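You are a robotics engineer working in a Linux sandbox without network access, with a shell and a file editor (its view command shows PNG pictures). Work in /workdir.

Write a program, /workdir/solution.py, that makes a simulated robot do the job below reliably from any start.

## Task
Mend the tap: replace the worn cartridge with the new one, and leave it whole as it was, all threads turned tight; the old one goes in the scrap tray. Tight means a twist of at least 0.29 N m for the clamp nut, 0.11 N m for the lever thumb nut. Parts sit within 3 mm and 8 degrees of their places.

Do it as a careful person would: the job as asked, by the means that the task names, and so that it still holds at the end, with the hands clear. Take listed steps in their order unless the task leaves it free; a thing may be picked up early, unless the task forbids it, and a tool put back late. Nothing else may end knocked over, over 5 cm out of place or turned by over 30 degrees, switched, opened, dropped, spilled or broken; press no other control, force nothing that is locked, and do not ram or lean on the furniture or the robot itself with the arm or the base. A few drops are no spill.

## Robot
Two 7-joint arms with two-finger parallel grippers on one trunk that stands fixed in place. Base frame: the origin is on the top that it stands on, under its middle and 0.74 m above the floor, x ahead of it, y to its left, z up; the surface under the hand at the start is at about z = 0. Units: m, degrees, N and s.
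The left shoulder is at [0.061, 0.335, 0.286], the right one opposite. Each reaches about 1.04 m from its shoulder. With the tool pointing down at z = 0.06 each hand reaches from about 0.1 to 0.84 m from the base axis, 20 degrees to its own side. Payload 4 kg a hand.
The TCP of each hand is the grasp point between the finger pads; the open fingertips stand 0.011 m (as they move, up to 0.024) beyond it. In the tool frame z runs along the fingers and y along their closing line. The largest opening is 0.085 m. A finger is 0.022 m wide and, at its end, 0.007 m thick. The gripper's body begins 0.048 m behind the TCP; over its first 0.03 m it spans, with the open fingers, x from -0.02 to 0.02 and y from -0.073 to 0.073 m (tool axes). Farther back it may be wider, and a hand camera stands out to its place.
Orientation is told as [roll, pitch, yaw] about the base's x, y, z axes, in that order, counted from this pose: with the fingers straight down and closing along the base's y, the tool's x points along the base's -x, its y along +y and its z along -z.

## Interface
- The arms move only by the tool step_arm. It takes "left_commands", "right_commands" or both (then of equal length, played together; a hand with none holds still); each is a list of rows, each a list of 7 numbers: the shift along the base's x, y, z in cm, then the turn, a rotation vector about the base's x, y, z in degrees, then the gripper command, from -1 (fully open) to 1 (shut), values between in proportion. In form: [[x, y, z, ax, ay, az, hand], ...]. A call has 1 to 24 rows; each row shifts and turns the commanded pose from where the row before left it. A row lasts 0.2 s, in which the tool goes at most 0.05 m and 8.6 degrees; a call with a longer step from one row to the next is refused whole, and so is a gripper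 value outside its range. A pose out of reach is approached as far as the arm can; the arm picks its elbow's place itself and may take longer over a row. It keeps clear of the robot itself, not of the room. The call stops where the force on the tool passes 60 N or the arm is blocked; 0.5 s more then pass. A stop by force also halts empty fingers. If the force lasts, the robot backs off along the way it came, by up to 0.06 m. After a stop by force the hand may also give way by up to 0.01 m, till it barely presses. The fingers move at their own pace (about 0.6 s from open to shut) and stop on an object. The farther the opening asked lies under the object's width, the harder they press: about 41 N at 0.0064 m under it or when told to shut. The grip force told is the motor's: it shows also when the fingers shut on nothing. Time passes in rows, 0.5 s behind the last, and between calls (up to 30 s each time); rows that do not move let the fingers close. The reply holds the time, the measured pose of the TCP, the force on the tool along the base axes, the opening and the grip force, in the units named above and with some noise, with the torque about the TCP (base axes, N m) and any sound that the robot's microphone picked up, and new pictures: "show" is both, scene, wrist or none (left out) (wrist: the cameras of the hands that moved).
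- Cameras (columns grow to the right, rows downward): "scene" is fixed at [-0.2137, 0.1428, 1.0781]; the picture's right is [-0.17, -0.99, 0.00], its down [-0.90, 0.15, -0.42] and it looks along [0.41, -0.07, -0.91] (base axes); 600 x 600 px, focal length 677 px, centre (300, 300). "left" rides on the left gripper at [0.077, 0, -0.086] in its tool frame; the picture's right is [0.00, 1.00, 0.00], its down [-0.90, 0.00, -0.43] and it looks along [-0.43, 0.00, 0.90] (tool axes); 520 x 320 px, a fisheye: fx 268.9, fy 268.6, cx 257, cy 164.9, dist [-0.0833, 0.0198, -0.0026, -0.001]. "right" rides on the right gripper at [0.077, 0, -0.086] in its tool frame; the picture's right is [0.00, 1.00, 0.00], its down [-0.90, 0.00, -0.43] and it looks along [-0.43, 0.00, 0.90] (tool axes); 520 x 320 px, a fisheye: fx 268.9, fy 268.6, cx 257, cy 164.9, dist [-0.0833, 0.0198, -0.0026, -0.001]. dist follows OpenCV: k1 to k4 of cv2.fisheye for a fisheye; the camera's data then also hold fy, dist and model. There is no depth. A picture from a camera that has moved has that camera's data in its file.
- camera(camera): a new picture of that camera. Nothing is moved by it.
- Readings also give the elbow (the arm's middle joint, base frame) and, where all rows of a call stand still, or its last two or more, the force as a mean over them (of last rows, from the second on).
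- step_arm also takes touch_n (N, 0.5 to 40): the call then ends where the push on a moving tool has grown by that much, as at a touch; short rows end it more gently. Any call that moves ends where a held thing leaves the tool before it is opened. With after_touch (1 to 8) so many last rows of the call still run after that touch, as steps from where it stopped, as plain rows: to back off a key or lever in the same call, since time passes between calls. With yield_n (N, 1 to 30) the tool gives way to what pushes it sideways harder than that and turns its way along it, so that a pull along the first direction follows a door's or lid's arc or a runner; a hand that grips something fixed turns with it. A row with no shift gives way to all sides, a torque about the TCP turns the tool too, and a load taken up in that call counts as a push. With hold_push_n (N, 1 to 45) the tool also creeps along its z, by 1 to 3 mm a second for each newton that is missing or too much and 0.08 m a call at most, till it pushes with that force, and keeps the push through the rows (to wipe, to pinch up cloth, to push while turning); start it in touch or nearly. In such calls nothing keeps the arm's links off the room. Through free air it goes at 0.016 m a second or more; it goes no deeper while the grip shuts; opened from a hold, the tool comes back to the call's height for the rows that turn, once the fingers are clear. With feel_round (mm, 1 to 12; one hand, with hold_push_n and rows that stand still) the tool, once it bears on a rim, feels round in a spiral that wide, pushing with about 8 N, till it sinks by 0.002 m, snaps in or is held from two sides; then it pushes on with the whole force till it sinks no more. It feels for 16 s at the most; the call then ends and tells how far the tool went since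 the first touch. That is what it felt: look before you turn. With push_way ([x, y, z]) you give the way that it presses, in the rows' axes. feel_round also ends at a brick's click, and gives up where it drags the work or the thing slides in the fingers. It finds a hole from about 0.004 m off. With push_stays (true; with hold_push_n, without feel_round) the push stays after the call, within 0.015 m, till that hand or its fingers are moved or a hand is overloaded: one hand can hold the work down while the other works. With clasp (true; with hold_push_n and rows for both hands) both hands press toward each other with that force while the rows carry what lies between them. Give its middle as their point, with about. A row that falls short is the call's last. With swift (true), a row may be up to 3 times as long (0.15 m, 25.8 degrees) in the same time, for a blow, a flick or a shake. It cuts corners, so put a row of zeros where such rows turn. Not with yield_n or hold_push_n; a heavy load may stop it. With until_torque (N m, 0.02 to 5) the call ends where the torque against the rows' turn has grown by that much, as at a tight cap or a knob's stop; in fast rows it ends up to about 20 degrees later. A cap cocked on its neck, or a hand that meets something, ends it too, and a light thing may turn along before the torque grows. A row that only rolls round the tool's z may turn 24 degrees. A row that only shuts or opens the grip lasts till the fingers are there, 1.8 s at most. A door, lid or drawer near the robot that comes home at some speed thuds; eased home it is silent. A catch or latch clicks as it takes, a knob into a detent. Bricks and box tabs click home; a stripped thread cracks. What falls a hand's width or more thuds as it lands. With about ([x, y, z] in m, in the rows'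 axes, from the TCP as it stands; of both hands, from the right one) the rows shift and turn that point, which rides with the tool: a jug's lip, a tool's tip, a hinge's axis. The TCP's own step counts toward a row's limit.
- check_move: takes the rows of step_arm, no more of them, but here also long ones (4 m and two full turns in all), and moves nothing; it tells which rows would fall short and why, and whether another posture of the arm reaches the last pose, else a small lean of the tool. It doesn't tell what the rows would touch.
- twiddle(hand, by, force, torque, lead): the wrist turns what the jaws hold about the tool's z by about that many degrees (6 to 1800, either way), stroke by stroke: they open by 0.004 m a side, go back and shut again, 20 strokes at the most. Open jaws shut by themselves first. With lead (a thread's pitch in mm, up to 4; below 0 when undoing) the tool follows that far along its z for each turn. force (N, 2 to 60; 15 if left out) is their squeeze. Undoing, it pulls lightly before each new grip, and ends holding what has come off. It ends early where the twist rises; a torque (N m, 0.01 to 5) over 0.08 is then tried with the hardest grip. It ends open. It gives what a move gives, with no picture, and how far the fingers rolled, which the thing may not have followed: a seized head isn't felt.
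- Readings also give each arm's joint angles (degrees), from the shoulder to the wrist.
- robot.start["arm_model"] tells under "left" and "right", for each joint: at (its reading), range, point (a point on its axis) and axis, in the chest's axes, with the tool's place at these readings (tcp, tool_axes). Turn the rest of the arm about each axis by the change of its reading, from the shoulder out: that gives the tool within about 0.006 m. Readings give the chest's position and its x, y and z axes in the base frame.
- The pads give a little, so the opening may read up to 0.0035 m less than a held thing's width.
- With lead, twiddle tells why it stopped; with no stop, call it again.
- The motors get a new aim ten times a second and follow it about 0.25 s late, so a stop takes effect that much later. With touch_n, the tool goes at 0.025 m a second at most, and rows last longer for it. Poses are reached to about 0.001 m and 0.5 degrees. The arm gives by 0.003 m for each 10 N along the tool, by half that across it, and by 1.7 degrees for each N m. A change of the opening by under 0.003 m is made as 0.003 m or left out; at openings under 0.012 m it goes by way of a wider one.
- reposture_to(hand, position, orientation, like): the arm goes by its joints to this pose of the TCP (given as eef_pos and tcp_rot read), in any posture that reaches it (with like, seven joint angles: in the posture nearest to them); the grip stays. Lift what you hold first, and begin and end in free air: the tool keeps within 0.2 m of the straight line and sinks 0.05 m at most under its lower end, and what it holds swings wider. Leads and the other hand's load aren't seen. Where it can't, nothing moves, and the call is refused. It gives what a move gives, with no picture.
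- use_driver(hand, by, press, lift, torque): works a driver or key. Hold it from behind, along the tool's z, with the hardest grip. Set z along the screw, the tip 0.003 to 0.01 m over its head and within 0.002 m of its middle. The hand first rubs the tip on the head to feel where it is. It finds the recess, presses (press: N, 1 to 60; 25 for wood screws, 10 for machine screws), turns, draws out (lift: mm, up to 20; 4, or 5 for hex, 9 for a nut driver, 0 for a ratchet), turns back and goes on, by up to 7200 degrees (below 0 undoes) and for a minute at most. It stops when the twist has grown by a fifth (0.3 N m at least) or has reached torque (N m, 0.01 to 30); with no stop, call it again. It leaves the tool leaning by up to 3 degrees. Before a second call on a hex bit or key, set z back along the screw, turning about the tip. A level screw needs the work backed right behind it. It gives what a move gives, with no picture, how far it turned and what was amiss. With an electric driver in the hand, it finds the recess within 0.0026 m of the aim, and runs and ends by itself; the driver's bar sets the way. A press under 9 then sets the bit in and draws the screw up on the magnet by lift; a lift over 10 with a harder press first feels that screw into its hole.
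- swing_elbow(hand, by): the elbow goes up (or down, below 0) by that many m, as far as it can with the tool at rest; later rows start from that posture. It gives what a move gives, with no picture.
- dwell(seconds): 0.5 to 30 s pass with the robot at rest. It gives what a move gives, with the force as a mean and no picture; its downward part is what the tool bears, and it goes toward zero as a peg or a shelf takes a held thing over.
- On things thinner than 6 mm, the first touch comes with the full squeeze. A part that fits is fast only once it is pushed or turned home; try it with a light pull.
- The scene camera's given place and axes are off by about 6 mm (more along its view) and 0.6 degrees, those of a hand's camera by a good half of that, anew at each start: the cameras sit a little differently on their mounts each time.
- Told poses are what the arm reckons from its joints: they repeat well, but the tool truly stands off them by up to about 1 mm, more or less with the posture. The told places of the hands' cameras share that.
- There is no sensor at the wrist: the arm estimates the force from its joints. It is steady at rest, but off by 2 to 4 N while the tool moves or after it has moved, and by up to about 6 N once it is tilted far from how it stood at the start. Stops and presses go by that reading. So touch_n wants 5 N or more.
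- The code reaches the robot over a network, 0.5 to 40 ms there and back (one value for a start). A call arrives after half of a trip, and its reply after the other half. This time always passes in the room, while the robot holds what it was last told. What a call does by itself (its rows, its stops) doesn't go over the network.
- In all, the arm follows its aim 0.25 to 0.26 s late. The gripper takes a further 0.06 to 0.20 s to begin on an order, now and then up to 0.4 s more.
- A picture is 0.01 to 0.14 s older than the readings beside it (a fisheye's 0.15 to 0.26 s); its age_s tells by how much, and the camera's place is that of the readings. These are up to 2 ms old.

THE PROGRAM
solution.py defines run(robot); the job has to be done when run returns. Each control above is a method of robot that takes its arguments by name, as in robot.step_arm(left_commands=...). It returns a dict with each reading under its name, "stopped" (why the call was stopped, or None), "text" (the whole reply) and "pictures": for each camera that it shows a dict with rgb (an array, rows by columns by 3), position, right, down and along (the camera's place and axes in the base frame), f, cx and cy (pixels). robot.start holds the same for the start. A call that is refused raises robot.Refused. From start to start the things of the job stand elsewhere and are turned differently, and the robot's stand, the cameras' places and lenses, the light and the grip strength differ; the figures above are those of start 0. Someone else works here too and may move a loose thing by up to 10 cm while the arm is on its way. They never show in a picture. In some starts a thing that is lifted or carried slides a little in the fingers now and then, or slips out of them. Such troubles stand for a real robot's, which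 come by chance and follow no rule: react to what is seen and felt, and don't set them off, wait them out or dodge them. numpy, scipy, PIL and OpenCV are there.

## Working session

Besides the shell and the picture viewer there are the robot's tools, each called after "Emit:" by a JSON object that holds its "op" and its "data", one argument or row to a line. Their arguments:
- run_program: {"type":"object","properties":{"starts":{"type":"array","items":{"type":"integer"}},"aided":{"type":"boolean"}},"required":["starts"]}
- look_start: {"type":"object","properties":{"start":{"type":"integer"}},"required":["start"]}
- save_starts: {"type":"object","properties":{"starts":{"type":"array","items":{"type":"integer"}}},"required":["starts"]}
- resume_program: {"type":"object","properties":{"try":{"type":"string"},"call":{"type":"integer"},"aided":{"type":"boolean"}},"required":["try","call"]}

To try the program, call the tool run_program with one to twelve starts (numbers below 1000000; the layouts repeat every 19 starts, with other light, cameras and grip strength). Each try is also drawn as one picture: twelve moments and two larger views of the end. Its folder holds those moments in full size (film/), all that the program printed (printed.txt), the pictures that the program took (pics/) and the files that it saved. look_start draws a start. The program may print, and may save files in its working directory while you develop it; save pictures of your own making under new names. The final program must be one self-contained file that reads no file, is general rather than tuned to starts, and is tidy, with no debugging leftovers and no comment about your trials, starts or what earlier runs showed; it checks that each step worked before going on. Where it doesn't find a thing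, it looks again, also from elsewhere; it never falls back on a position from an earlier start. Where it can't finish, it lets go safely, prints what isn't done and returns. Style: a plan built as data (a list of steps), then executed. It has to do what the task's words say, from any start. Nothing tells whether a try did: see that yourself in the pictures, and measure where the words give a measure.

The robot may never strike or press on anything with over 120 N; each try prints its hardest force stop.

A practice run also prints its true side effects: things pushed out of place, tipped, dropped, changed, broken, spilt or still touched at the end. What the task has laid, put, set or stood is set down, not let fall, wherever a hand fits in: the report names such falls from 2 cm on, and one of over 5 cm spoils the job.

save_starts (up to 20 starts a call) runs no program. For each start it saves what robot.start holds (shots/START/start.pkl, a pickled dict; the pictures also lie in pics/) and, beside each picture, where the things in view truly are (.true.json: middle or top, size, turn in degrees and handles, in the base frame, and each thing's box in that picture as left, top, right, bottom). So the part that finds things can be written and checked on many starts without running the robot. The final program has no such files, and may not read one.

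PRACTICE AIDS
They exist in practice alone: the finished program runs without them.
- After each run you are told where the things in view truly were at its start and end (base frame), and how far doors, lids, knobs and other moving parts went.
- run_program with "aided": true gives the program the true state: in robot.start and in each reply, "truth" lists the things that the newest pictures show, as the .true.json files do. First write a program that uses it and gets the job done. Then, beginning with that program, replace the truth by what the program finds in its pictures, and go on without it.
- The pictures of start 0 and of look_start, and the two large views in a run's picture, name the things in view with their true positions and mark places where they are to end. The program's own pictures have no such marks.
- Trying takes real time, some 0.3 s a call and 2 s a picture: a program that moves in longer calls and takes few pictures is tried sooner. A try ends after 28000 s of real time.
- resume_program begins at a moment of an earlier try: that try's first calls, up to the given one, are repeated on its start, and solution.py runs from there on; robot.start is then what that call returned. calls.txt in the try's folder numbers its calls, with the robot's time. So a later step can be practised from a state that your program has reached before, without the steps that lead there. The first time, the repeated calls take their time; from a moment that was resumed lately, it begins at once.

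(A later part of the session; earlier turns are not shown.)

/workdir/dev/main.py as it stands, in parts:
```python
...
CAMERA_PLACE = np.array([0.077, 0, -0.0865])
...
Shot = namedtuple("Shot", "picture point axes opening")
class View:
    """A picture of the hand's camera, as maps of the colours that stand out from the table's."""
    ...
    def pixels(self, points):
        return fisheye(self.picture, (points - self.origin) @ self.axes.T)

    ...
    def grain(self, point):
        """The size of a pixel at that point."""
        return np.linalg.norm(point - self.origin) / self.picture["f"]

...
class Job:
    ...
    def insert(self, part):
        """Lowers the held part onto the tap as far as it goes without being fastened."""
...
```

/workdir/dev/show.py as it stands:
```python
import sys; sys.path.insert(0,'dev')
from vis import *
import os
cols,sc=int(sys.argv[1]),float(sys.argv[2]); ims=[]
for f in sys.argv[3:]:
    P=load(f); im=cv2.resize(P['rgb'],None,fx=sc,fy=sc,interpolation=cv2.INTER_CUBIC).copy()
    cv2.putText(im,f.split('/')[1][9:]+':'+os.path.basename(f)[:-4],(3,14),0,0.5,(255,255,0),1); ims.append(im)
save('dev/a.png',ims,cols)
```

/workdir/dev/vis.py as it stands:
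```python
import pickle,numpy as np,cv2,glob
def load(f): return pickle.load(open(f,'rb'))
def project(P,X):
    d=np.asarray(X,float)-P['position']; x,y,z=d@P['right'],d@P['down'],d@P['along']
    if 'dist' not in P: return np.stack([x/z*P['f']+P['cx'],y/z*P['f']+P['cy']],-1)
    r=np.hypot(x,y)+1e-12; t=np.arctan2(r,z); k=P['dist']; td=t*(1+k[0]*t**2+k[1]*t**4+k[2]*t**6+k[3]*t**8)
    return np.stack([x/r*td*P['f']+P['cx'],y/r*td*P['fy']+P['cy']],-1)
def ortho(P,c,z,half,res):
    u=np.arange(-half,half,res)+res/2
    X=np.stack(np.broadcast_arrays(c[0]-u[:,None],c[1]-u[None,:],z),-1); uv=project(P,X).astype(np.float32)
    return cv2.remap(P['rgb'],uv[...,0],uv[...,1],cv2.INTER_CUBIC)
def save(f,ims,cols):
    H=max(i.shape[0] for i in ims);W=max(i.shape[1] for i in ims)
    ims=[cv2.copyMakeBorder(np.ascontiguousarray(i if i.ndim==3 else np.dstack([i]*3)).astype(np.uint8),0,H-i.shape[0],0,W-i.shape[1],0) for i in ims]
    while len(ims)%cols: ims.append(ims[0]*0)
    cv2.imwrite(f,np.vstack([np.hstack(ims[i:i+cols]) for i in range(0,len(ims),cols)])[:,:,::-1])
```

Emit:
{"op": "run_program", "data": {
  "starts": [42,45,39,40,43,44,46,47,48,49,50,51],
  "aided": true
}}

```text
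start 42: the program ran to its end; ended at 937 s after 551 calls; force stops 0; side effects: none; picture: runs/031_start42/film.png
truly, at the start (base frame, m): new cartridge middle [0.125, 0.233, 0.044], turned 169.0 degrees; tap lever middle [0.195, 0.13, 0.163], turned -90.0 degrees; tap dome middle [0.225, 0.13, 0.131], turned -90.0 degrees; lever cap middle [0.225, 0.13, 0.181], turned -90.0 degrees; scrap tray top [0.158, -0.054, 0.004], turned -69.0 degrees; leaflet middle [0.517, 0.119, 0.133], turned -90.0 degrees; scrap tray middle [0.158, -0.054, 0.018], turned -69.0 degrees
truly, at the end (base frame, m): new cartridge middle [0.225, 0.13, 0.139], turned -90.0 degrees; tap lever middle [0.195, 0.13, 0.163], turned -91.0 degrees; tap dome middle [0.225, 0.13, 0.131], turned -91.0 degrees; lever cap middle [0.225, 0.13, 0.181], turned -90.0 degrees; worn cartridge middle [0.16, -0.052, 0.048], turned -78.0 degrees; scrap tray top [0.158, -0.054, 0.004], turned -69.0 degrees; leaflet middle [0.517, 0.119, 0.133], turned -90.0 degrees; scrap tray middle [0.158, -0.054, 0.018], turned -69.0 degrees
The tap is mended and the worn cartridge is in the scrap tray.
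t 937 calls 551 elbow -0.33 []

start 45: the program ran to its end; ended at 1193 s after 655 calls; force stops 0; side effects: none; picture: runs/031_start45/film.png
truly, at the start (base frame, m): new cartridge middle [0.281, 0.367, 0.044], turned -147.0 degrees; tap lever middle [0.245, 0.23, 0.163], turned -90.0 degrees; tap dome middle [0.275, 0.23, 0.131], turned -90.0 degrees; lever cap middle [0.275, 0.23, 0.181], turned -90.0 degrees; scrap tray top [0.267, -0.066, 0.004], turned -9.0 degrees; leaflet middle [0.56, 0.298, 0.133], turned -90.0 degrees; scrap tray middle [0.267, -0.066, 0.018], turned -9.0 degrees
truly, at the end (base frame, m): new cartridge middle [0.275, 0.23, 0.139], turned 91.0 degrees; tap lever middle [0.245, 0.227, 0.163], turned -84.0 degrees; tap dome middle [0.275, 0.23, 0.131], turned -92.0 degrees; lever thumb nut middle [0.276, 0.231, 0.178], turned -78.0 degrees; lever cap middle [0.149, 0.08, 0.009], turned -90.0 degrees; worn cartridge middle [0.269, -0.067, 0.048], turned -99.0 degrees; scrap tray top [0.267, -0.066, 0.004], turned -9.0 degrees; leaflet middle [0.56, 0.298, 0.133], turned -90.0 degrees; scrap tray middle [0.267, -0.066, 0.018], turned -9.0 degrees
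Stopped: the thumb nut does not get tight.
Not done: fit the thumb nut; fit the cap; take the hand away.
t 1193 calls 655 elbow -0.33 ['475:the part slipped out of the fingers', '499:the thumb nut has not caught its thread', '529:the thumb nut has not caught its thread', '559:the thumb nut has not caught its thread', '654:the thumb nut does not get tight']

start 39: the program ran to its end; ended at 949 s after 571 calls; force stops 0; side effects: none; picture: runs/031_start39/film.png
truly, at the start (base frame, m): new cartridge middle [0.126, 0.127, 0.044], turned -168.0 degrees; tap lever middle [0.245, 0.18, 0.163], turned -90.0 degrees; tap dome middle [0.275, 0.18, 0.131], turned -90.0 degrees; lever cap middle [0.275, 0.18, 0.181], turned -90.0 degrees; scrap tray top [0.173, -0.164, 0.004], turned -74.0 degrees; leaflet middle [0.521, 0.163, 0.133], turned -85.0 degrees
truly, at the end (base frame, m): new cartridge middle [0.275, 0.18, 0.139], turned 90.0 degrees; tap lever middle [0.246, 0.179, 0.163], turned -88.0 degrees; tap dome middle [0.275, 0.18, 0.131], turned -81.0 degrees; lever cap middle [0.275, 0.18, 0.181], turned -90.0 degrees; worn cartridge middle [0.198, -0.114, 0.048], turned -93.0 degrees; scrap tray top [0.173, -0.164, 0.004], turned -74.0 degrees; leaflet middle [0.521, 0.163, 0.133], turned -85.0 degrees
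The tap is mended and the worn cartridge is in the scrap tray.
t 949 calls 571 elbow -0.35 []

start 40: the program ran to its end; ended at 508 s after 284 calls; force stops 0; side effects: none; picture: runs/031_start40/film.png
truly, at the start (base frame, m): new cartridge middle [0.213, 0.089, 0.044], turned -91.0 degrees; tap lever middle [0.245, 0.28, 0.163], turned -90.0 degrees; tap dome middle [0.275, 0.28, 0.131], turned -90.0 degrees; lever cap middle [0.275, 0.28, 0.181], turned -90.0 degrees; scrap tray top [0.238, -0.077, 0.004], turned -117.0 degrees; leaflet middle [0.508, 0.402, 0.133], turned -92.0 degrees; scrap tray middle [0.238, -0.077, 0.018], turned -117.0 degrees
truly, at the end (base frame, m): new cartridge middle [0.174, 0.164, 0.018], turned -161.0 degrees; heat stop ring middle [0.311, 0.051, 0.005], turned -90.0 degrees; tap lever middle [0.391, 0.032, 0.009], turned 0.0 degrees; clamp nut middle [0.48, -0.07, 0.008], turned -95.0 degrees; tap dome middle [0.491, 0.049, 0.019], turned -90.0 degrees; lever thumb nut middle [0.139, 0.171, 0.006], turned -28.0 degrees; lever cap middle [0.321, 0.132, 0.009], turned -90.0 degrees; worn cartridge middle [0.24, -0.076, 0.048], turned -96.0 degrees; scrap tray top [0.238, -0.077, 0.004], turned -117.0 degrees; leaflet middle [0.508, 0.402, 0.133], turned -92.0 degrees; scrap tray middle [0.238, -0.077, 0.018], turned -117.0 degrees
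Stopped: the fingers did not close on the part.
Not done: fit the new cartridge; fit the clamp nut; fit the stop ring; fit the dome; fit the lever; straighten the lever; fit the thumb nut; fit the cap; take the hand away.
t 508 calls 284 elbow -0.33 ['249:the part slipped out of the fingers', '266:the new cartridge is not to be seen', '271:the fingers did not close on the part', '277:the fingers did not close on the part', '283:the fingers did not close on the part']

start 43: the program ran to its end; ended at 910 s after 546 calls; force stops 0; side effects: none; picture: runs/031_start43/film.png
truly, at the start (base frame, m): new cartridge middle [0.219, 0.17, 0.044], turned 166.0 degrees; tap lever middle [0.295, 0.23, 0.163], turned -90.0 degrees; tap dome middle [0.325, 0.23, 0.131], turned -90.0 degrees; lever cap middle [0.325, 0.23, 0.181], turned -90.0 degrees; scrap tray top [0.331, -0.015, 0.004], turned 78.0 degrees; scrap tray middle [0.331, -0.015, 0.018], turned 78.0 degrees; leaflet middle [0.561, 0.286, 0.133], turned -80.0 degrees
truly, at the end (base frame, m): new cartridge middle [0.326, 0.23, 0.139], turned 90.0 degrees; tap lever middle [0.295, 0.229, 0.163], turned -89.0 degrees; tap dome middle [0.325, 0.23, 0.131], turned -92.0 degrees; lever cap middle [0.325, 0.23, 0.181], turned -90.0 degrees; worn cartridge middle [0.335, -0.014, 0.048], turned -101.0 degrees; scrap tray top [0.331, -0.015, 0.004], turned 78.0 degrees; scrap tray middle [0.331, -0.015, 0.018], turned 78.0 degrees
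The tap is mended and the worn cartridge is in the scrap tray.
t 910 calls 546 elbow -0.32 []

start 44: the program ran to its end; ended at 966 s after 553 calls; force stops 0; side effects: none; picture: runs/031_start44/film.png
truly, at the start (base frame, m): new cartridge middle [0.109, 0.124, 0.044], turned -61.0 degrees; tap lever middle [0.195, 0.23, 0.163], turned -90.0 degrees; tap dome middle [0.225, 0.23, 0.131], turned -90.0 degrees; lever cap middle [0.225, 0.23, 0.181], turned -90.0 degrees; scrap tray top [0.308, -0.084, 0.004], turned -125.0 degrees; leaflet middle [0.48, 0.265, 0.133], turned -86.0 degrees
truly, at the end (base frame, m): new cartridge middle [0.225, 0.231, 0.139], turned -91.0 degrees; tap lever middle [0.195, 0.23, 0.163], turned -90.0 degrees; tap dome middle [0.225, 0.23, 0.131], turned -92.0 degrees; lever cap middle [0.225, 0.23, 0.181], turned -90.0 degrees; worn cartridge middle [0.309, -0.081, 0.048], turned -104.0 degrees; scrap tray top [0.308, -0.084, 0.004], turned -125.0 degrees; scrap tray middle [0.308, -0.084, 0.018], turned -125.0 degrees
The tap is mended and the worn cartridge is in the scrap tray.
t 966 calls 553 elbow -0.32 []

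start 46: the program ran to its end; ended at 883 s after 541 calls; force stops 0; side effects: none; picture: runs/031_start46/film.png
truly, at the start (base frame, m): new cartridge middle [0.345, -0.052, 0.044], turned 24.0 degrees; tap lever middle [0.295, 0.08, 0.163], turned -90.0 degrees; tap dome middle [0.325, 0.08, 0.131], turned -90.0 degrees; lever cap middle [0.325, 0.08, 0.181], turned -90.0 degrees; scrap tray top [0.335, -0.269, 0.004], turned -70.0 degrees; scrap tray middle [0.335, -0.269, 0.018], turned -70.0 degrees; leaflet middle [0.592, 0.194, 0.133], turned -91.0 degrees
truly, at the end (base frame, m): new cartridge middle [0.325, 0.081, 0.139], turned 91.0 degrees; tap lever middle [0.295, 0.08, 0.163], turned -90.0 degrees; tap dome middle [0.325, 0.08, 0.131], turned -92.0 degrees; lever cap middle [0.325, 0.08, 0.181], turned -90.0 degrees; worn cartridge middle [0.335, -0.267, 0.048], turned -78.0 degrees; scrap tray top [0.335, -0.269, 0.004], turned -70.0 degrees
The tap is mended and the worn cartridge is in the scrap tray.
t 883 calls 541 elbow -0.38 []

start 47: the program ran to its end; ended at 1140 s after 596 calls; force stops 0; side effects: none; picture: runs/031_start47/film.png
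truly, at the start (base frame, m): new cartridge middle [0.141, 0.085, 0.044], turned 65.0 degrees; tap lever middle [0.145, 0.23, 0.163], turned -90.0 degrees; tap dome middle [0.175, 0.23, 0.131], turned -90.0 degrees; lever cap middle [0.175, 0.23, 0.181], turned -90.0 degrees; scrap tray top [0.195, -0.069, 0.004], turned 141.0 degrees; leaflet middle [0.432, 0.245, 0.133], turned -86.0 degrees
truly, at the end (base frame, m): new cartridge middle [0.175, 0.23, 0.139], turned 90.0 degrees; tap lever middle [0.145, 0.232, 0.162], turned -93.0 degrees; tap dome middle [0.175, 0.23, 0.131], turned -88.0 degrees; lever thumb nut middle [0.37, -0.1, 0.006], turned -80.0 degrees; lever cap middle [0.25, 0.089, 0.009], turned -90.0 degrees; worn cartridge middle [0.195, -0.068, 0.048], turned -87.0 degrees; scrap tray top [0.195, -0.069, 0.004], turned 141.0 degrees; leaflet middle [0.301, 0.319, 0.097], turned -69.0 degrees; scrap tray middle [0.195, -0.069, 0.018], turned 141.0 degrees
Stopped: the lever does not show on the tap.
Not done: straighten the lever; fit the thumb nut; fit the cap; take the hand away.
t 1140 calls 596 elbow -0.33 ['288:the clamp nut does not go down to its place', '450:the part slipped out of the fingers', '553:the lever does not go down to its place', '588:the lever does not show on the tap', '590:the lever does not show on the tap', '592:the lever does not show on the tap', '594:the lever does not show on the tap', '596:the lever does not show on the tap']

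start 48: the program ran to its end; ended at 974 s after 603 calls; force stops 0; side effects: none; picture: runs/031_start48/film.png
truly, at the start (base frame, m): new cartridge middle [0.194, 0.137, 0.044], turned -50.0 degrees; tap lever middle [0.295, 0.23, 0.163], turned -90.0 degrees; tap dome middle [0.325, 0.23, 0.131], turned -90.0 degrees; lever cap middle [0.325, 0.23, 0.181], turned -90.0 degrees; scrap tray top [0.196, -0.109, 0.004], turned -120.0 degrees; leaflet middle [0.605, 0.162, 0.133], turned -92.0 degrees; scrap tray middle [0.196, -0.109, 0.018], turned -120.0 degrees
truly, at the end (base frame, m): new cartridge middle [0.325, 0.23, 0.139], turned -91.0 degrees; tap lever middle [0.295, 0.231, 0.163], turned 88.0 degrees; tap dome middle [0.325, 0.23, 0.131], turned -91.0 degrees; lever cap middle [0.325, 0.23, 0.181], turned -90.0 degrees; worn cartridge middle [0.195, -0.108, 0.048], turned -92.0 degrees; scrap tray top [0.196, -0.109, 0.004], turned -120.0 degrees; scrap tray middle [0.196, -0.109, 0.018], turned -120.0 degrees
The tap is mended and the worn cartridge is in the scrap tray.
t 974 calls 603 elbow -0.35 ['411:the part slipped out of the fingers']

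start 49: the program ran to its end; ended at 915 s after 565 calls; force stops 0; side effects: none; picture: runs/031_start49/film.png
truly, at the start (base frame, m): new cartridge middle [0.374, -0.005, 0.044], turned 131.0 degrees; tap lever middle [0.295, 0.13, 0.163], turned -90.0 degrees; tap dome middle [0.325, 0.13, 0.131], turned -90.0 degrees; lever cap middle [0.325, 0.13, 0.181], turned -90.0 degrees; scrap tray top [0.205, -0.092, 0.004], turned 46.0 degrees; leaflet middle [0.587, 0.241, 0.133], turned -95.0 degrees; scrap tray middle [0.205, -0.092, 0.018], turned 46.0 degrees
truly, at the end (base frame, m): new cartridge middle [0.325, 0.131, 0.139], turned 89.0 degrees; tap lever middle [0.295, 0.13, 0.163], turned -91.0 degrees; tap dome middle [0.325, 0.13, 0.131], turned -89.0 degrees; lever cap middle [0.325, 0.13, 0.181], turned -89.0 degrees; worn cartridge middle [0.208, -0.088, 0.048], turned -92.0 degrees; scrap tray top [0.205, -0.092, 0.004], turned 46.0 degrees; scrap tray middle [0.205, -0.092, 0.018], turned 46.0 degrees
The tap is mended and the worn cartridge is in the scrap tray.
t 915 calls 565 elbow -0.33 []

start 50: the program ran to its end; ended at 897 s after 546 calls; force stops 0; side effects: none; picture: runs/031_start50/film.png
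truly, at the start (base frame, m): new cartridge middle [0.28, 0.033, 0.044], turned 16.0 degrees; tap lever middle [0.245, 0.18, 0.163], turned -90.0 degrees; tap dome middle [0.275, 0.18, 0.131], turned -90.0 degrees; lever cap middle [0.275, 0.18, 0.181], turned -90.0 degrees; scrap tray top [0.282, -0.142, 0.004], turned -87.0 degrees; leaflet middle [0.524, 0.102, 0.133], turned -93.0 degrees; scrap tray middle [0.282, -0.142, 0.018], turned -87.0 degrees
truly, at the end (base frame, m): new cartridge middle [0.275, 0.181, 0.139], turned 92.0 degrees; tap lever middle [0.245, 0.18, 0.163], turned -90.0 degrees; tap dome middle [0.275, 0.18, 0.131], turned -91.0 degrees; lever cap middle [0.275, 0.18, 0.181], turned -91.0 degrees; worn cartridge middle [0.284, -0.141, 0.048], turned -80.0 degrees; scrap tray top [0.282, -0.142, 0.004], turned -87.0 degrees; leaflet middle [0.524, 0.102, 0.133], turned -93.0 degrees; scrap tray middle [0.282, -0.142, 0.018], turned -87.0 degrees
The tap is mended and the worn cartridge is in the scrap tray.
t 897 calls 546 elbow -0.35 []

start 51: the program ran to its end; ended at 488 s after 283 calls; force stops 0; side effects: none; picture: runs/031_start51/film.png
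truly, at the start (base frame, m): new cartridge middle [0.249, 0.056, 0.044], turned 171.0 degrees; tap lever middle [0.245, 0.23, 0.163], turned -90.0 degrees; tap dome middle [0.275, 0.23, 0.131], turned -90.0 degrees; lever cap middle [0.275, 0.23, 0.181], turned -90.0 degrees; scrap tray top [0.168, -0.097, 0.004], turned -86.0 degrees; leaflet middle [0.496, 0.186, 0.133], turned -93.0 degrees; scrap tray middle [0.168, -0.097, 0.018], turned -86.0 degrees
truly, at the end (base frame, m): new cartridge middle [0.191, 0.057, 0.018], turned 166.0 degrees; heat stop ring middle [0.151, 0.03, 0.005], turned -90.0 degrees; tap lever middle [0.309, -0.121, 0.009], turned 0.0 degrees; clamp nut middle [0.409, -0.271, 0.008], turned -89.0 degrees; tap dome middle [0.409, -0.149, 0.019], turned -135.0 degrees; lever thumb nut middle [0.289, -0.011, 0.006], turned -31.0 degrees; lever cap middle [0.15, 0.109, 0.009], turned -90.0 degrees; worn cartridge middle [0.166, -0.093, 0.048], turned -84.0 degrees; scrap tray top [0.168, -0.096, 0.004], turned -86.0 degrees; leaflet middle [0.496, 0.186, 0.133], turned -93.0 degrees; scrap tray middle [0.168, -0.096, 0.018], turned -86.0 degrees
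Stopped: the fingers did not close on the part.
Not done: fit the new cartridge; fit the clamp nut; fit the stop ring; fit the dome; fit the lever; straighten the lever; fit the thumb nut; fit the cap; take the hand away.
t 488 calls 283 elbow -0.35 ['249:the part slipped out of the fingers', '265:the new cartridge is not to be seen', '270:the fingers did not close on the part', '276:the fingers did not close on the part', '282:the fingers did not close on the part']
```

```bash
cd /workdir; for s in 40 51 48 47 45; do echo "=== $s"; grep -B5 -A3 "SETBACK the part slipped" runs/031_start$s/log.txt | cut -c1-260; done
```

```text
=== 40
   NOTE new cartridge 0.72 [211.9  87.3   0. ] 90.0 err [-1.1 -1.7  0. ] 1.0 tilt 0 
246 pick<fetch<fit t441 p 211.1 87.8 65.2 r 0.0 0.0 -109.7 F -1 1 0 T 0.21 o 44.4 g0 q7 -16 ey -0.11 
247 open<grip<pick t442 p 212.1 87.5 65.4 r 0.1 0.0 -109.7 F -1 0 0 T 0.17 o 24.1 g41 q7 -16 ey -0.11 
248 rise<travel<insert t443 p 211.8 87.5 185.4 r 0.0 0.1 -109.7 F -1 2 0 T -0.04 o 0.0 g30 q7 -11 ey -0.18 ['stopped in row 4 (right hand): the held thing left the tool; the commanded pose is now the measured one']
249 rise<travel<insert t445 p 211.7 87.4 185.3 r 0.0 0.0 -109.7 F -2 2 0 T -0.02 o 0.0 g30 q7 -11 ey -0.18 
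   SETBACK the part slipped out of the fingers
250 open<release<let_go t446 p 211.7 87.4 185.3 r 0.0 0.0 -109.7 F -2 2 0 T -0.02 o 38.9 g0 q7 -11 ey -0.18 
251 rise<let_go t447 p 211.6 87.3 250.3 r 0.0 0.1 -109.6 F -1 2 0 T 0.11 o 38.9 g0 q7 -9 ey -0.20 
253 travel<locate<fetch t448 p 211.5 87.5 250.5 r 0.0 0.0 -110.1 F -1 2 0 T 0.12 o 44.0 g0 q7 -10 ey -0.20 
=== 51
245 pick<fetch<fit t418 p 249.1 55.3 66.0 r 0.2 0.0 -116.1 F 1 -0 1 T 0.07 o 44.5 g0 q7 -10 ey -0.13 
246 open<grip<pick t420 p 249.0 54.8 66.8 r 0.1 0.2 -116.1 F 1 -0 2 T -0.14 o 24.0 g41 q7 -10 ey -0.13 
247 rise<travel<insert t422 p 248.8 55.4 249.6 r 0.1 0.2 -116.1 F 1 -0 0 T -0.05 o 24.0 g41 q7 -5 ey -0.22 
248 travel<insert<fit t424 p 261.1 139.2 249.2 r 0.1 -0.2 -154.4 F 1 -1 0 T 0.04 o 0.0 g30 q7 -44 ey -0.14 ['heard: thud', 'stopped in row 6 (right hand): the held thing left the tool; the commanded pose is now the measured one']
249 travel<insert<fit t426 p 261.1 139.3 249.1 r 0.1 -0.2 -154.4 F 1 -1 1 T 0.03 o 0.0 g30 q7 -44 ey -0.14 
   SETBACK the part slipped out of the fingers
250 open<release<let_go t428 p 261.2 139.4 250.0 r 0.1 -0.2 -154.4 F 1 -0 0 T 0.03 o 38.7 g0 q7 -44 ey -0.14 
252 travel<locate<fetch t429 p 261.4 139.3 250.5 r 0.3 -0.1 -113.1 F 0 0 -0 T -0.07 o 44.2 g0 q7 -7 ey -0.15 
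253 rest<shoot<look t430 p 261.2 139.3 250.6 r 0.3 0.0 -113.2 F 0 0 -0 T -0.06 o 44.2 g0 q7 -7 ey -0.15 
=== 48
   NOTE lever 0.87 [411.   90.8   0. ] 89.5 err [-0.   0.8  0. ] -0.5 tilt 0 
408 pick<fetch<fit t682 p 410.5 90.6 25.7 r 0.2 -0.2 -90.4 F -3 0 2 T 0.11 o 60.1 g0 q7 24 ey -0.12 
409 open<grip<pick t684 p 410.8 90.4 26.0 r 0.0 0.2 -90.4 F -3 0 3 T 0.15 o 40.2 g43 q7 24 ey -0.13 
410 rise<travel<insert t685 p 411.1 90.8 166.1 r 0.1 -0.2 -90.3 F -1 0 -0 T -0.13 o 0.0 g33 q7 28 ey -0.17 ['stopped in row 4 (right hand): the held thing left the tool; the commanded pose is now the measured one']
411 rise<travel<insert t687 p 411.2 90.9 165.9 r 0.1 -0.3 -90.3 F -2 -0 -0 T -0.07 o 0.0 g33 q7 28 ey -0.17 
   SETBACK the part slipped out of the fingers
412 open<release<let_go t688 p 411.2 90.9 165.9 r 0.1 -0.3 -90.3 F -2 -0 -0 T -0.08 o 55.0 g0 q7 28 ey -0.17 
413 rise<let_go t689 p 410.6 91.2 250.1 r 0.1 -0.2 -90.3 F -2 0 0 T 0.03 o 55.0 g0 q7 29 ey -0.18 
415 travel<locate<fetch t691 p 411.0 90.7 250.1 r -0.3 0.1 -90.8 F -1 -1 1 T -0.06 o 59.7 g0 q7 29 ey -0.18 
=== 47
446 pick<fetch<fit t803 p 450.9 -99.2 25.6 r 0.2 -0.4 -90.4 F 1 0 0 T -0.08 o 60.1 g0 q7 42 ey -0.23 
447 open<grip<pick t804 p 450.9 -99.0 25.6 r 0.2 -0.4 -90.3 F 1 1 1 T -0.05 o 40.0 g42 q7 42 ey -0.23 
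448 rise<travel<insert t806 p 450.4 -99.0 250.5 r 0.1 -0.3 -90.4 F -0 -0 -1 T -0.01 o 40.0 g43 q7 50 ey -0.29 
449 travel<insert<fit t807 p 381.6 -16.9 250.0 r 0.1 -0.5 -112.8 F 1 -1 -0 T 0.07 o 0.0 g18 q7 19 ey -0.23 ['heard: thud', 'stopped in row 4 (right hand): the held thing left the tool; the commanded pose is now the measured one']
450 travel<insert<fit t809 p 381.6 -16.8 250.1 r 0.1 -0.4 -112.8 F 1 -0 -0 T -0.02 o 0.0 g34 q7 19 ey -0.24 
   SETBACK the part slipped out of the fingers
451 open<release<let_go t810 p 381.6 -16.8 250.1 r 0.1 -0.4 -112.8 F 1 -0 -0 T -0.03 o 55.2 g0 q7 19 ey -0.24 
453 travel<locate<fetch t815 p 382.0 -17.2 250.4 r 0.1 -0.2 107.0 F -0 0 0 T -0.03 o 60.1 g0 q7 -110 ey -0.20 
454 rest<shoot<look t816 p 381.8 -17.2 250.1 r 0.1 -0.2 107.1 F -0 0 0 T 0.02 o 60.1 g0 q7 -109 ey -0.20 
=== 45
   NOTE thumb nut 0.85 [329.8  79.8   0. ] -15.0 err [-0.2 -1.2  0. ] -0.0 tilt 0 
472 pick<fetch<fit t809 p 329.6 79.9 27.2 r -0.1 0.1 -104.7 F -0 2 0 T 0.03 o 39.9 g0 q7 19 ey -0.09 
473 open<grip<pick t810 p 329.6 79.9 27.4 r -0.1 0.1 -104.7 F -0 3 0 T 0.03 o 19.2 g38 q7 19 ey -0.09 
474 rise<travel<insert t812 p 330.4 80.3 175.8 r -0.1 0.2 -104.8 F -2 2 1 T -0.03 o 0.0 g30 q7 20 ey -0.15 ['stopped in row 5 (right hand): the held thing left the tool; the commanded pose is now the measured one']
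475 rise<travel<insert t814 p 330.3 80.3 175.7 r -0.1 0.1 -104.7 F -2 1 1 T 0.01 o 0.0 g30 q7 20 ey -0.15 
   SETBACK the part slipped out of the fingers
476 open<release<let_go t815 p 330.3 80.2 175.7 r -0.1 0.1 -104.7 F -2 1 1 T 0.01 o 34.8 g0 q7 20 ey -0.15 
477 rise<let_go t816 p 330.1 80.5 249.9 r -0.1 0.2 -104.7 F 0 2 1 T -0.01 o 34.8 g0 q7 19 ey -0.17 
479 travel<locate<fetch t817 p 330.1 80.7 249.9 r -0.1 0.2 -104.7 F 0 1 1 T -0.09 o 39.9 g0 q7 19 ey -0.17 
```

```bash
cd /workdir && for s in 45 47 48; do echo "=== $s"; sed -n '/SETBACK the part slipped/,$p' runs/031_start$s/log.txt | grep -E "NOTE|SETBACK|grip<pick|^##" | cut -c1-130 | head -14; done; python - <<'E'
import sys; sys.path.insert(0,'dev')
from off import *
for s,n,name in ((45,480,'lever thumb nut'),(47,454,'tap lever'),(48,416,'tap lever'),(40,254,'new cartridge'),(51,253,'new cartridge')):
    for f in sorted(glob.glob(f'runs/031_start{s}/*_look.pkl')):
        if int(os.path.basename(f)[:3])>=n:
            P=load(f); print(f,[t for t in P['truth'] if t['name']==name]); break
E
```

```text
=== 45
   SETBACK the part slipped out of the fingers
   NOTE thumb nut 0.85 [268.5 115.6   0. ] 0.0 err [-0.5  0.6  0. ] 0.0 tilt 180 MOVED
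   NOTE thumb nut 0.82 [269.3 115.1   0. ] -14.7 err [0.3 0.1 0. ] 0.0 tilt 180 
   NOTE thumb nut 0.79 [268.9 115.4   0. ] -14.7 err [-0.1  0.4  0. ] 0.0 tilt 180 
490 open<grip<pick t829 p 268.9 115.4 27.6 r 0.1 -0.4 -134.7 F 0 -1 1 T 0.01 o 19.6 g38 q7 -15 ey -0.06 
   SETBACK the thumb nut has not caught its thread
   NOTE thumb nut 0.80 [330.4  81.3   0. ] 0.0 err [ 61.4 -33.7   0. ] 0.0 tilt 180 
   NOTE thumb nut 0.81 [330.8  81.1   0. ] 30.0 err [ 61.8 -33.9   0. ] 0.0 tilt 180 
   NOTE thumb nut 0.80 [331.1  80.8   0. ] 30.0 err [ 62.1 -34.2   0. ] 0.0 tilt 180 
520 open<grip<pick t879 p 331.5 80.8 27.2 r 0.3 0.0 -59.9 F 1 1 1 T 0.03 o 19.2 g37 q7 76 ey -0.06 
   SETBACK the thumb nut has not caught its thread
   NOTE thumb nut 0.83 [330.4  81.3   0. ] 0.0 err [ 61.4 -33.7   0. ] 0.0 tilt 180 
   NOTE thumb nut 0.81 [330.6  80.9   0. ] -0.0 err [ 61.6 -34.1   0. ] 0.0 tilt 180 
   NOTE thumb nut 0.82 [330.6  80.7   0. ] -0.0 err [ 61.6 -34.3   0. ] 0.0 tilt 180 
=== 47
   SETBACK the part slipped out of the fingers
   NOTE lever 0.58 [408.6  12.    0. ] 225.5 err [-0.2  0.2  0. ] 0.5 tilt 0 MOVED
   NOTE lever 0.49 [409.6  11.4   0. ] 226.0 err [ 0.8 -0.4  0. ] 1.0 tilt 0 
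   NOTE lever 0.55 [409.6  10.9   0. ] 226.5 err [0.  0.8 0. ] -0.5 tilt 0 
   NOTE lever 0.64 [410.9   9.5   0. ] 227.5 err [0.4 0.5 0. ] 0.5 tilt 0 
   NOTE lever 0.50 [411.3   7.8   0. ] 223.5 err [-0.4 -1.   0. ] -1.5 tilt 0 
   NOTE lever 0.57 [411.3   8.4   0. ] 224.5 err [-0.4 -0.4  0. ] -0.5 tilt 0 
   NOTE lever 0.47 [411.8   7.9   0. ] 223.5 err [-0.  -0.8  0. ] -1.5 tilt 0 
   NOTE lever 0.47 [412.    9.1   0. ] 225.5 err [0.2 0.3 0. ] 0.5 tilt 0 
   NOTE lever 0.48 [412.1   8.6   0. ] 221.0 err [ 0.4 -0.2  0. ] -4.0 tilt 0 
504 open<grip<pick t906 p 412.5 8.5 26.1 r 0.1 -0.4 -96.7 F 1 -1 0 T 0.02 o 39.2 g42 q7 26 ey -0.16 
   SETBACK the lever does not go down to its place
   NOTE lever 0.87 [448.2 -79.5   0. ] 192.0 err [-0.5 -0.3  0. ] 0.0 tilt 0 
   NOTE lever 0.90 [448.2 -79.3   0. ] 192.0 err [-0.5 -0.1  0. ] 0.0 tilt 0 
=== 48
   SETBACK the part slipped out of the fingers
   NOTE lever 0.71 [456.4  98.9   0. ] 56.0 err [29.9 51.6  0. ] 177.0 tilt 180 MOVED
   NOTE lever 0.76 [404.6  42.6   0. ] 57.5 err [29.5 51.1  0. ] 179.5 tilt 180 MOVED
   NOTE lever 0.70 [406.3  43.4   0. ] 63.0 err [31.2 51.8  0. ] -175.0 tilt 180 
   NOTE lever 0.73 [406.1  43.1   0. ] 64.0 err [31.  51.5  0. ] -174.0 tilt 180 
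435 open<grip<pick t723 p 406.0 43.3 25.7 r -0.1 -0.2 97.2 F -1 -1 -0 T -0.03 o 39.8 g43 q7 -118 ey -0.08 
## straighten the lever
   NOTE lever 0.61 [324.  230.4 154. ] -1.0 err [59.  -1.7  1. ] -179.0 tilt 180 
## fit the thumb nut
   NOTE thumb nut 0.83 [228.7  50.4   0. ] 0.0 err [-2.3 -0.6  0. ] -0.0 tilt 0 
   NOTE thumb nut 0.86 [229.8  50.4   0. ] -15.0 err [-1.2 -0.6  0. ] -0.0 tilt 0 
   NOTE thumb nut 0.87 [230.   50.4   0. ] -15.0 err [-1.  -0.6  0. ] -0.0 tilt 0 
462 open<grip<pick t773 p 230.2 50.9 27.9 r -0.1 0.0 -105.1 F -2 1 -0 T 0.13 o 19.9 g42 q7 -10 ey -0.11 
## fit the cap
runs/031_start45/480_look.pkl [{'name': 'lever thumb nut', 'centre': [0.269, 0.115, 0.006], 'size': [0.02, 0.02, 0.011], 'yaw': 147.0, 'tilt': 180, 'foot_top_z': [0.0, 0.011]}]
runs/031_start47/454_look.pkl [{'name': 'tap lever', 'centre': [0.43, 0.033, 0.009], 'size': [0.04, 0.1, 0.018], 'yaw': 135.0, 'tilt': 0, 'foot_top_z': [0.0, 0.018]}]
runs/031_start48/416_look.pkl [{'name': 'tap lever', 'centre': [0.442, 0.073, 0.009], 'size': [0.04, 0.1, 0.018], 'yaw': 149.0, 'tilt': 180, 'foot_top_z': [0.0, 0.018]}]
runs/031_start40/254_look.pkl [{'name': 'new cartridge', 'centre': [0.174, 0.164, 0.018], 'size': [0.042, 0.035, 0.088], 'yaw': -161.0, 'tilt': 90, 'foot_top_z': [-0.006, 0.041]}]
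runs/031_start51/253_look.pkl [{'name': 'new cartridge', 'centre': [0.191, 0.057, 0.018], 'size': [0.042, 0.035, 0.088], 'yaw': 166.0, 'tilt': 90, 'foot_top_z': [-0.01, 0.045]}]
```

```bash
cd /workdir && python dev/show.py 3 1 runs/031_start45/480_look.pkl runs/031_start45/488_look.pkl runs/031_start45/471_look.pkl runs/031_start47/454_look.pkl runs/031_start48/416_look.pkl runs/031_start48/407_look.pkl runs/031_start40/254_look.pkl runs/031_start51/253_look.pkl runs/031_start47/596_look.pkl || ls runs/031_start45 runs/031_start48
```

```text
(no output)
```

View /workdir/dev/a.png

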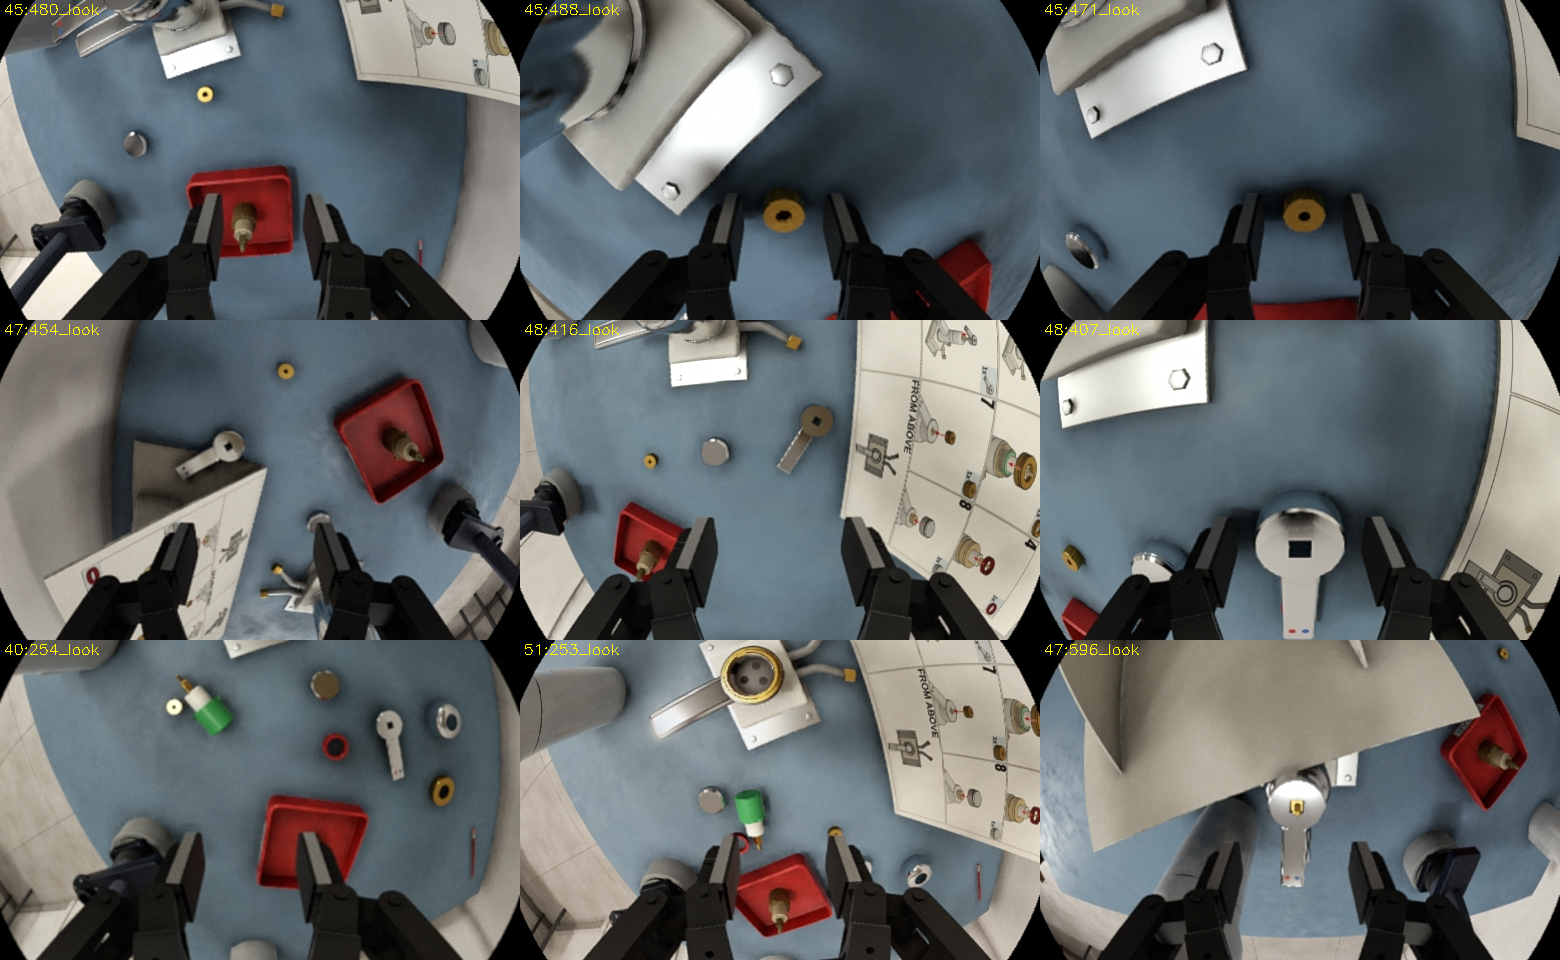

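```bash
cd /workdir && ls runs/024_start9 runs/024_start4 runs/024_start0 runs/024_start1 | grep pkl | tr '\n' ' '; python - <<'E'
import sys; sys.path.insert(0,'dev')
from off import *
ims=[]
def crop(f,name,half,label=''):
    P=load(f); t=[t for t in P['truth'] if t['name']==name and 'centre' in t]
    if not t: return
    t=t[0]; v=View(Shot(P,P['tcp'],P['R'],P.get('opening',0.085)),np.r_[CAMERA_PLACE,0]); c=v.pixels(np.array(t['centre'])); h=half/v.grain(np.array(t['centre']))
    M=np.float32([[130/h,0,130-c[0]*130/h],[0,130/h,130-c[1]*130/h]])
    im=cv2.warpAffine(P['rgb'],M,(260,260),flags=cv2.INTER_CUBIC); cv2.putText(im,f"{f[9:21]} t{t['tilt']}",(3,14),0,0.45,(255,255,0),1); ims.append(im)
for s,ns in ((45,(467,471,484,488,518)),):
    for n in ns:
        for f in glob.glob(f'runs/031_start{s}/{n}_look.pkl'): crop(f,'lever thumb nut',0.018)
for f in sorted(glob.glob('runs/031_start48/4[23]*_look.pkl'))[-2:]: crop(f,'tap lever',0.06)
for d in ('024_start9','024_start4','024_start0','024_start1'):
    seen=set()
    for f in sorted(glob.glob(f'runs/{d}/*.pkl')):
        P=load(f)
        for t in P.get('truth') or []:
            if t.get('tilt',0)>20 and t['centre'][2]<0.04 and t['name'] not in seen and 'tcp' in P: seen.add(t['name']); crop(f,t['name'],0.04)
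save('dev/a.png',ims[:18],6)
E
```

```text
001_survey1.pkl 002_scene.pkl 003_survey2.pkl 004_tap90.pkl 005_tap180.pkl 006_tap265.pkl 007_tap_cap.pkl 008_lifted_cap.pkl 009_carried_cap.pkl 010_low_cap.pkl 011_parked_cap.pkl 012_tap_thumb.pkl 013_lifted_thumb.pkl 014_carried_thumb.pkl 015_low_thumb.pkl 016_parked_thumb.pkl 017_tap_lever.pkl 018_lifted_lever.pkl 019_carried_lever.pkl 020_low_lever.pkl 021_parked_lever.pkl 022_tap_dome.pkl 023_lifted_dome.pkl 024_carried_dome.pkl 025_low_dome.pkl 026_parked_dome.pkl 027_tap_ring.pkl 028_lifted_ring.pkl 029_carried_ring.pkl 030_low_ring.pkl 031_parked_ring.pkl 032_tap_clamp.pkl 033_lifted_clamp.pkl 034_carried_clamp.pkl 035_low_clamp.pkl 036_parked_clamp.pkl 037_tap_worn.pkl 038_lifted_worn.pkl 039_carried_worn.pkl 040_low_worn.pkl 041_parked_worn.pkl 042_pick_new.pkl 043_gripped_new.pkl 044_picked_new.pkl 045_brought_new.pkl 046_fitted_new.pkl 047_pick_clamp.pkl 048_gripped_clamp.pkl 049_picked_clamp.pkl 050_brought_clamp.pkl 051_fitted_clamp.pkl 052_pick_ring.pkl 053_gripped_ring.pkl 054_picked_ring.pkl 055_brought_ring.pkl 056_fitted_ring.pkl 057_pick_dome.pkl 058_gripped_dome.pkl 059_picked_dome.pkl 060_brought_dome.pkl 061_fitted_dome.pkl 062_pick_lever.pkl 063_gripped_lever.pkl 064_picked_lever.pkl 065_brought_lever.pkl 066_fitted_lever.pkl 067_pick_thumb.pkl 068_gripped_thumb.pkl 069_picked_thumb.pkl 070_brought_thumb.pkl 071_fitted_thumb.pkl 072_pick_cap.pkl 073_gripped_cap.pkl 074_picked_cap.pkl 075_brought_cap.pkl 076_fitted_cap.pkl 001_survey1.pkl 002_scene.pkl 003_survey2.pkl 004_tap90.pkl 005_tap180.pkl 006_tap265.pkl 007_tap_cap.pkl 008_lifted_cap.pkl 009_carried_cap.pkl 010_low_cap.pkl 011_parked_cap.pkl 012_tap_thumb.pkl 013_lifted_thumb.pkl 014_carried_thumb.pkl 015_low_thumb.pkl 016_parked_thumb.pkl 017_tap_lever.pkl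 018_lifted_lever.pkl 019_carried_lever.pkl 020_low_lever.pkl 021_parked_lever.pkl 022_tap_dome.pkl 023_lifted_dome.pkl 024_carried_dome.pkl 025_low_dome.pkl 026_parked_dome.pkl 027_tap_ring.pkl 028_lifted_ring.pkl 029_carried_ring.pkl 030_low_ring.pkl 031_parked_ring.pkl 032_trouble.pkl 033_trouble_scene.pkl 034_trouble.pkl 035_trouble_scene.pkl 001_survey1.pkl 002_scene.pkl 003_survey2.pkl 004_tap90.pkl 005_tap180.pkl 006_tap265.pkl 007_tap_cap.pkl 008_lifted_cap.pkl 009_carried_cap.pkl 010_low_cap.pkl 011_parked_cap.pkl 012_tap_thumb.pkl 013_lifted_thumb.pkl 014_carried_thumb.pkl 015_low_thumb.pkl 016_parked_thumb.pkl 017_tap_lever.pkl 018_lifted_lever.pkl 019_carried_lever.pkl 020_low_lever.pkl 021_parked_lever.pkl 022_tap_dome.pkl 023_lifted_dome.pkl 024_carried_dome.pkl 025_low_dome.pkl 026_parked_dome.pkl 027_tap_ring.pkl 028_lifted_ring.pkl 029_carried_ring.pkl 030_low_ring.pkl 031_parked_ring.pkl 032_tap_clamp.pkl 033_lifted_clamp.pkl 034_carried_clamp.pkl 035_low_clamp.pkl 036_parked_clamp.pkl 037_tap_worn.pkl 038_lifted_worn.pkl 039_carried_worn.pkl 040_low_worn.pkl 041_parked_worn.pkl 042_pick_new.pkl 043_gripped_new.pkl 044_picked_new.pkl 045_brought_new.pkl 046_fitted_new.pkl 047_pick_clamp.pkl 048_gripped_clamp.pkl 049_picked_clamp.pkl 050_brought_clamp.pkl 051_fitted_clamp.pkl 052_pick_ring.pkl 053_gripped_ring.pkl 054_picked_ring.pkl 055_brought_ring.pkl 056_trouble.pkl 057_trouble_scene.pkl 058_trouble.pkl 059_trouble_scene.pkl 001_survey1.pkl 002_scene.pkl 003_survey2.pkl 004_tap90.pkl 005_tap180.pkl 006_tap265.pkl 007_tap_cap.pkl 008_lifted_cap.pkl 009_trouble.pkl 010_trouble_scene.pkl 011_trouble.pkl 012_trouble_scene.pkl 
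```

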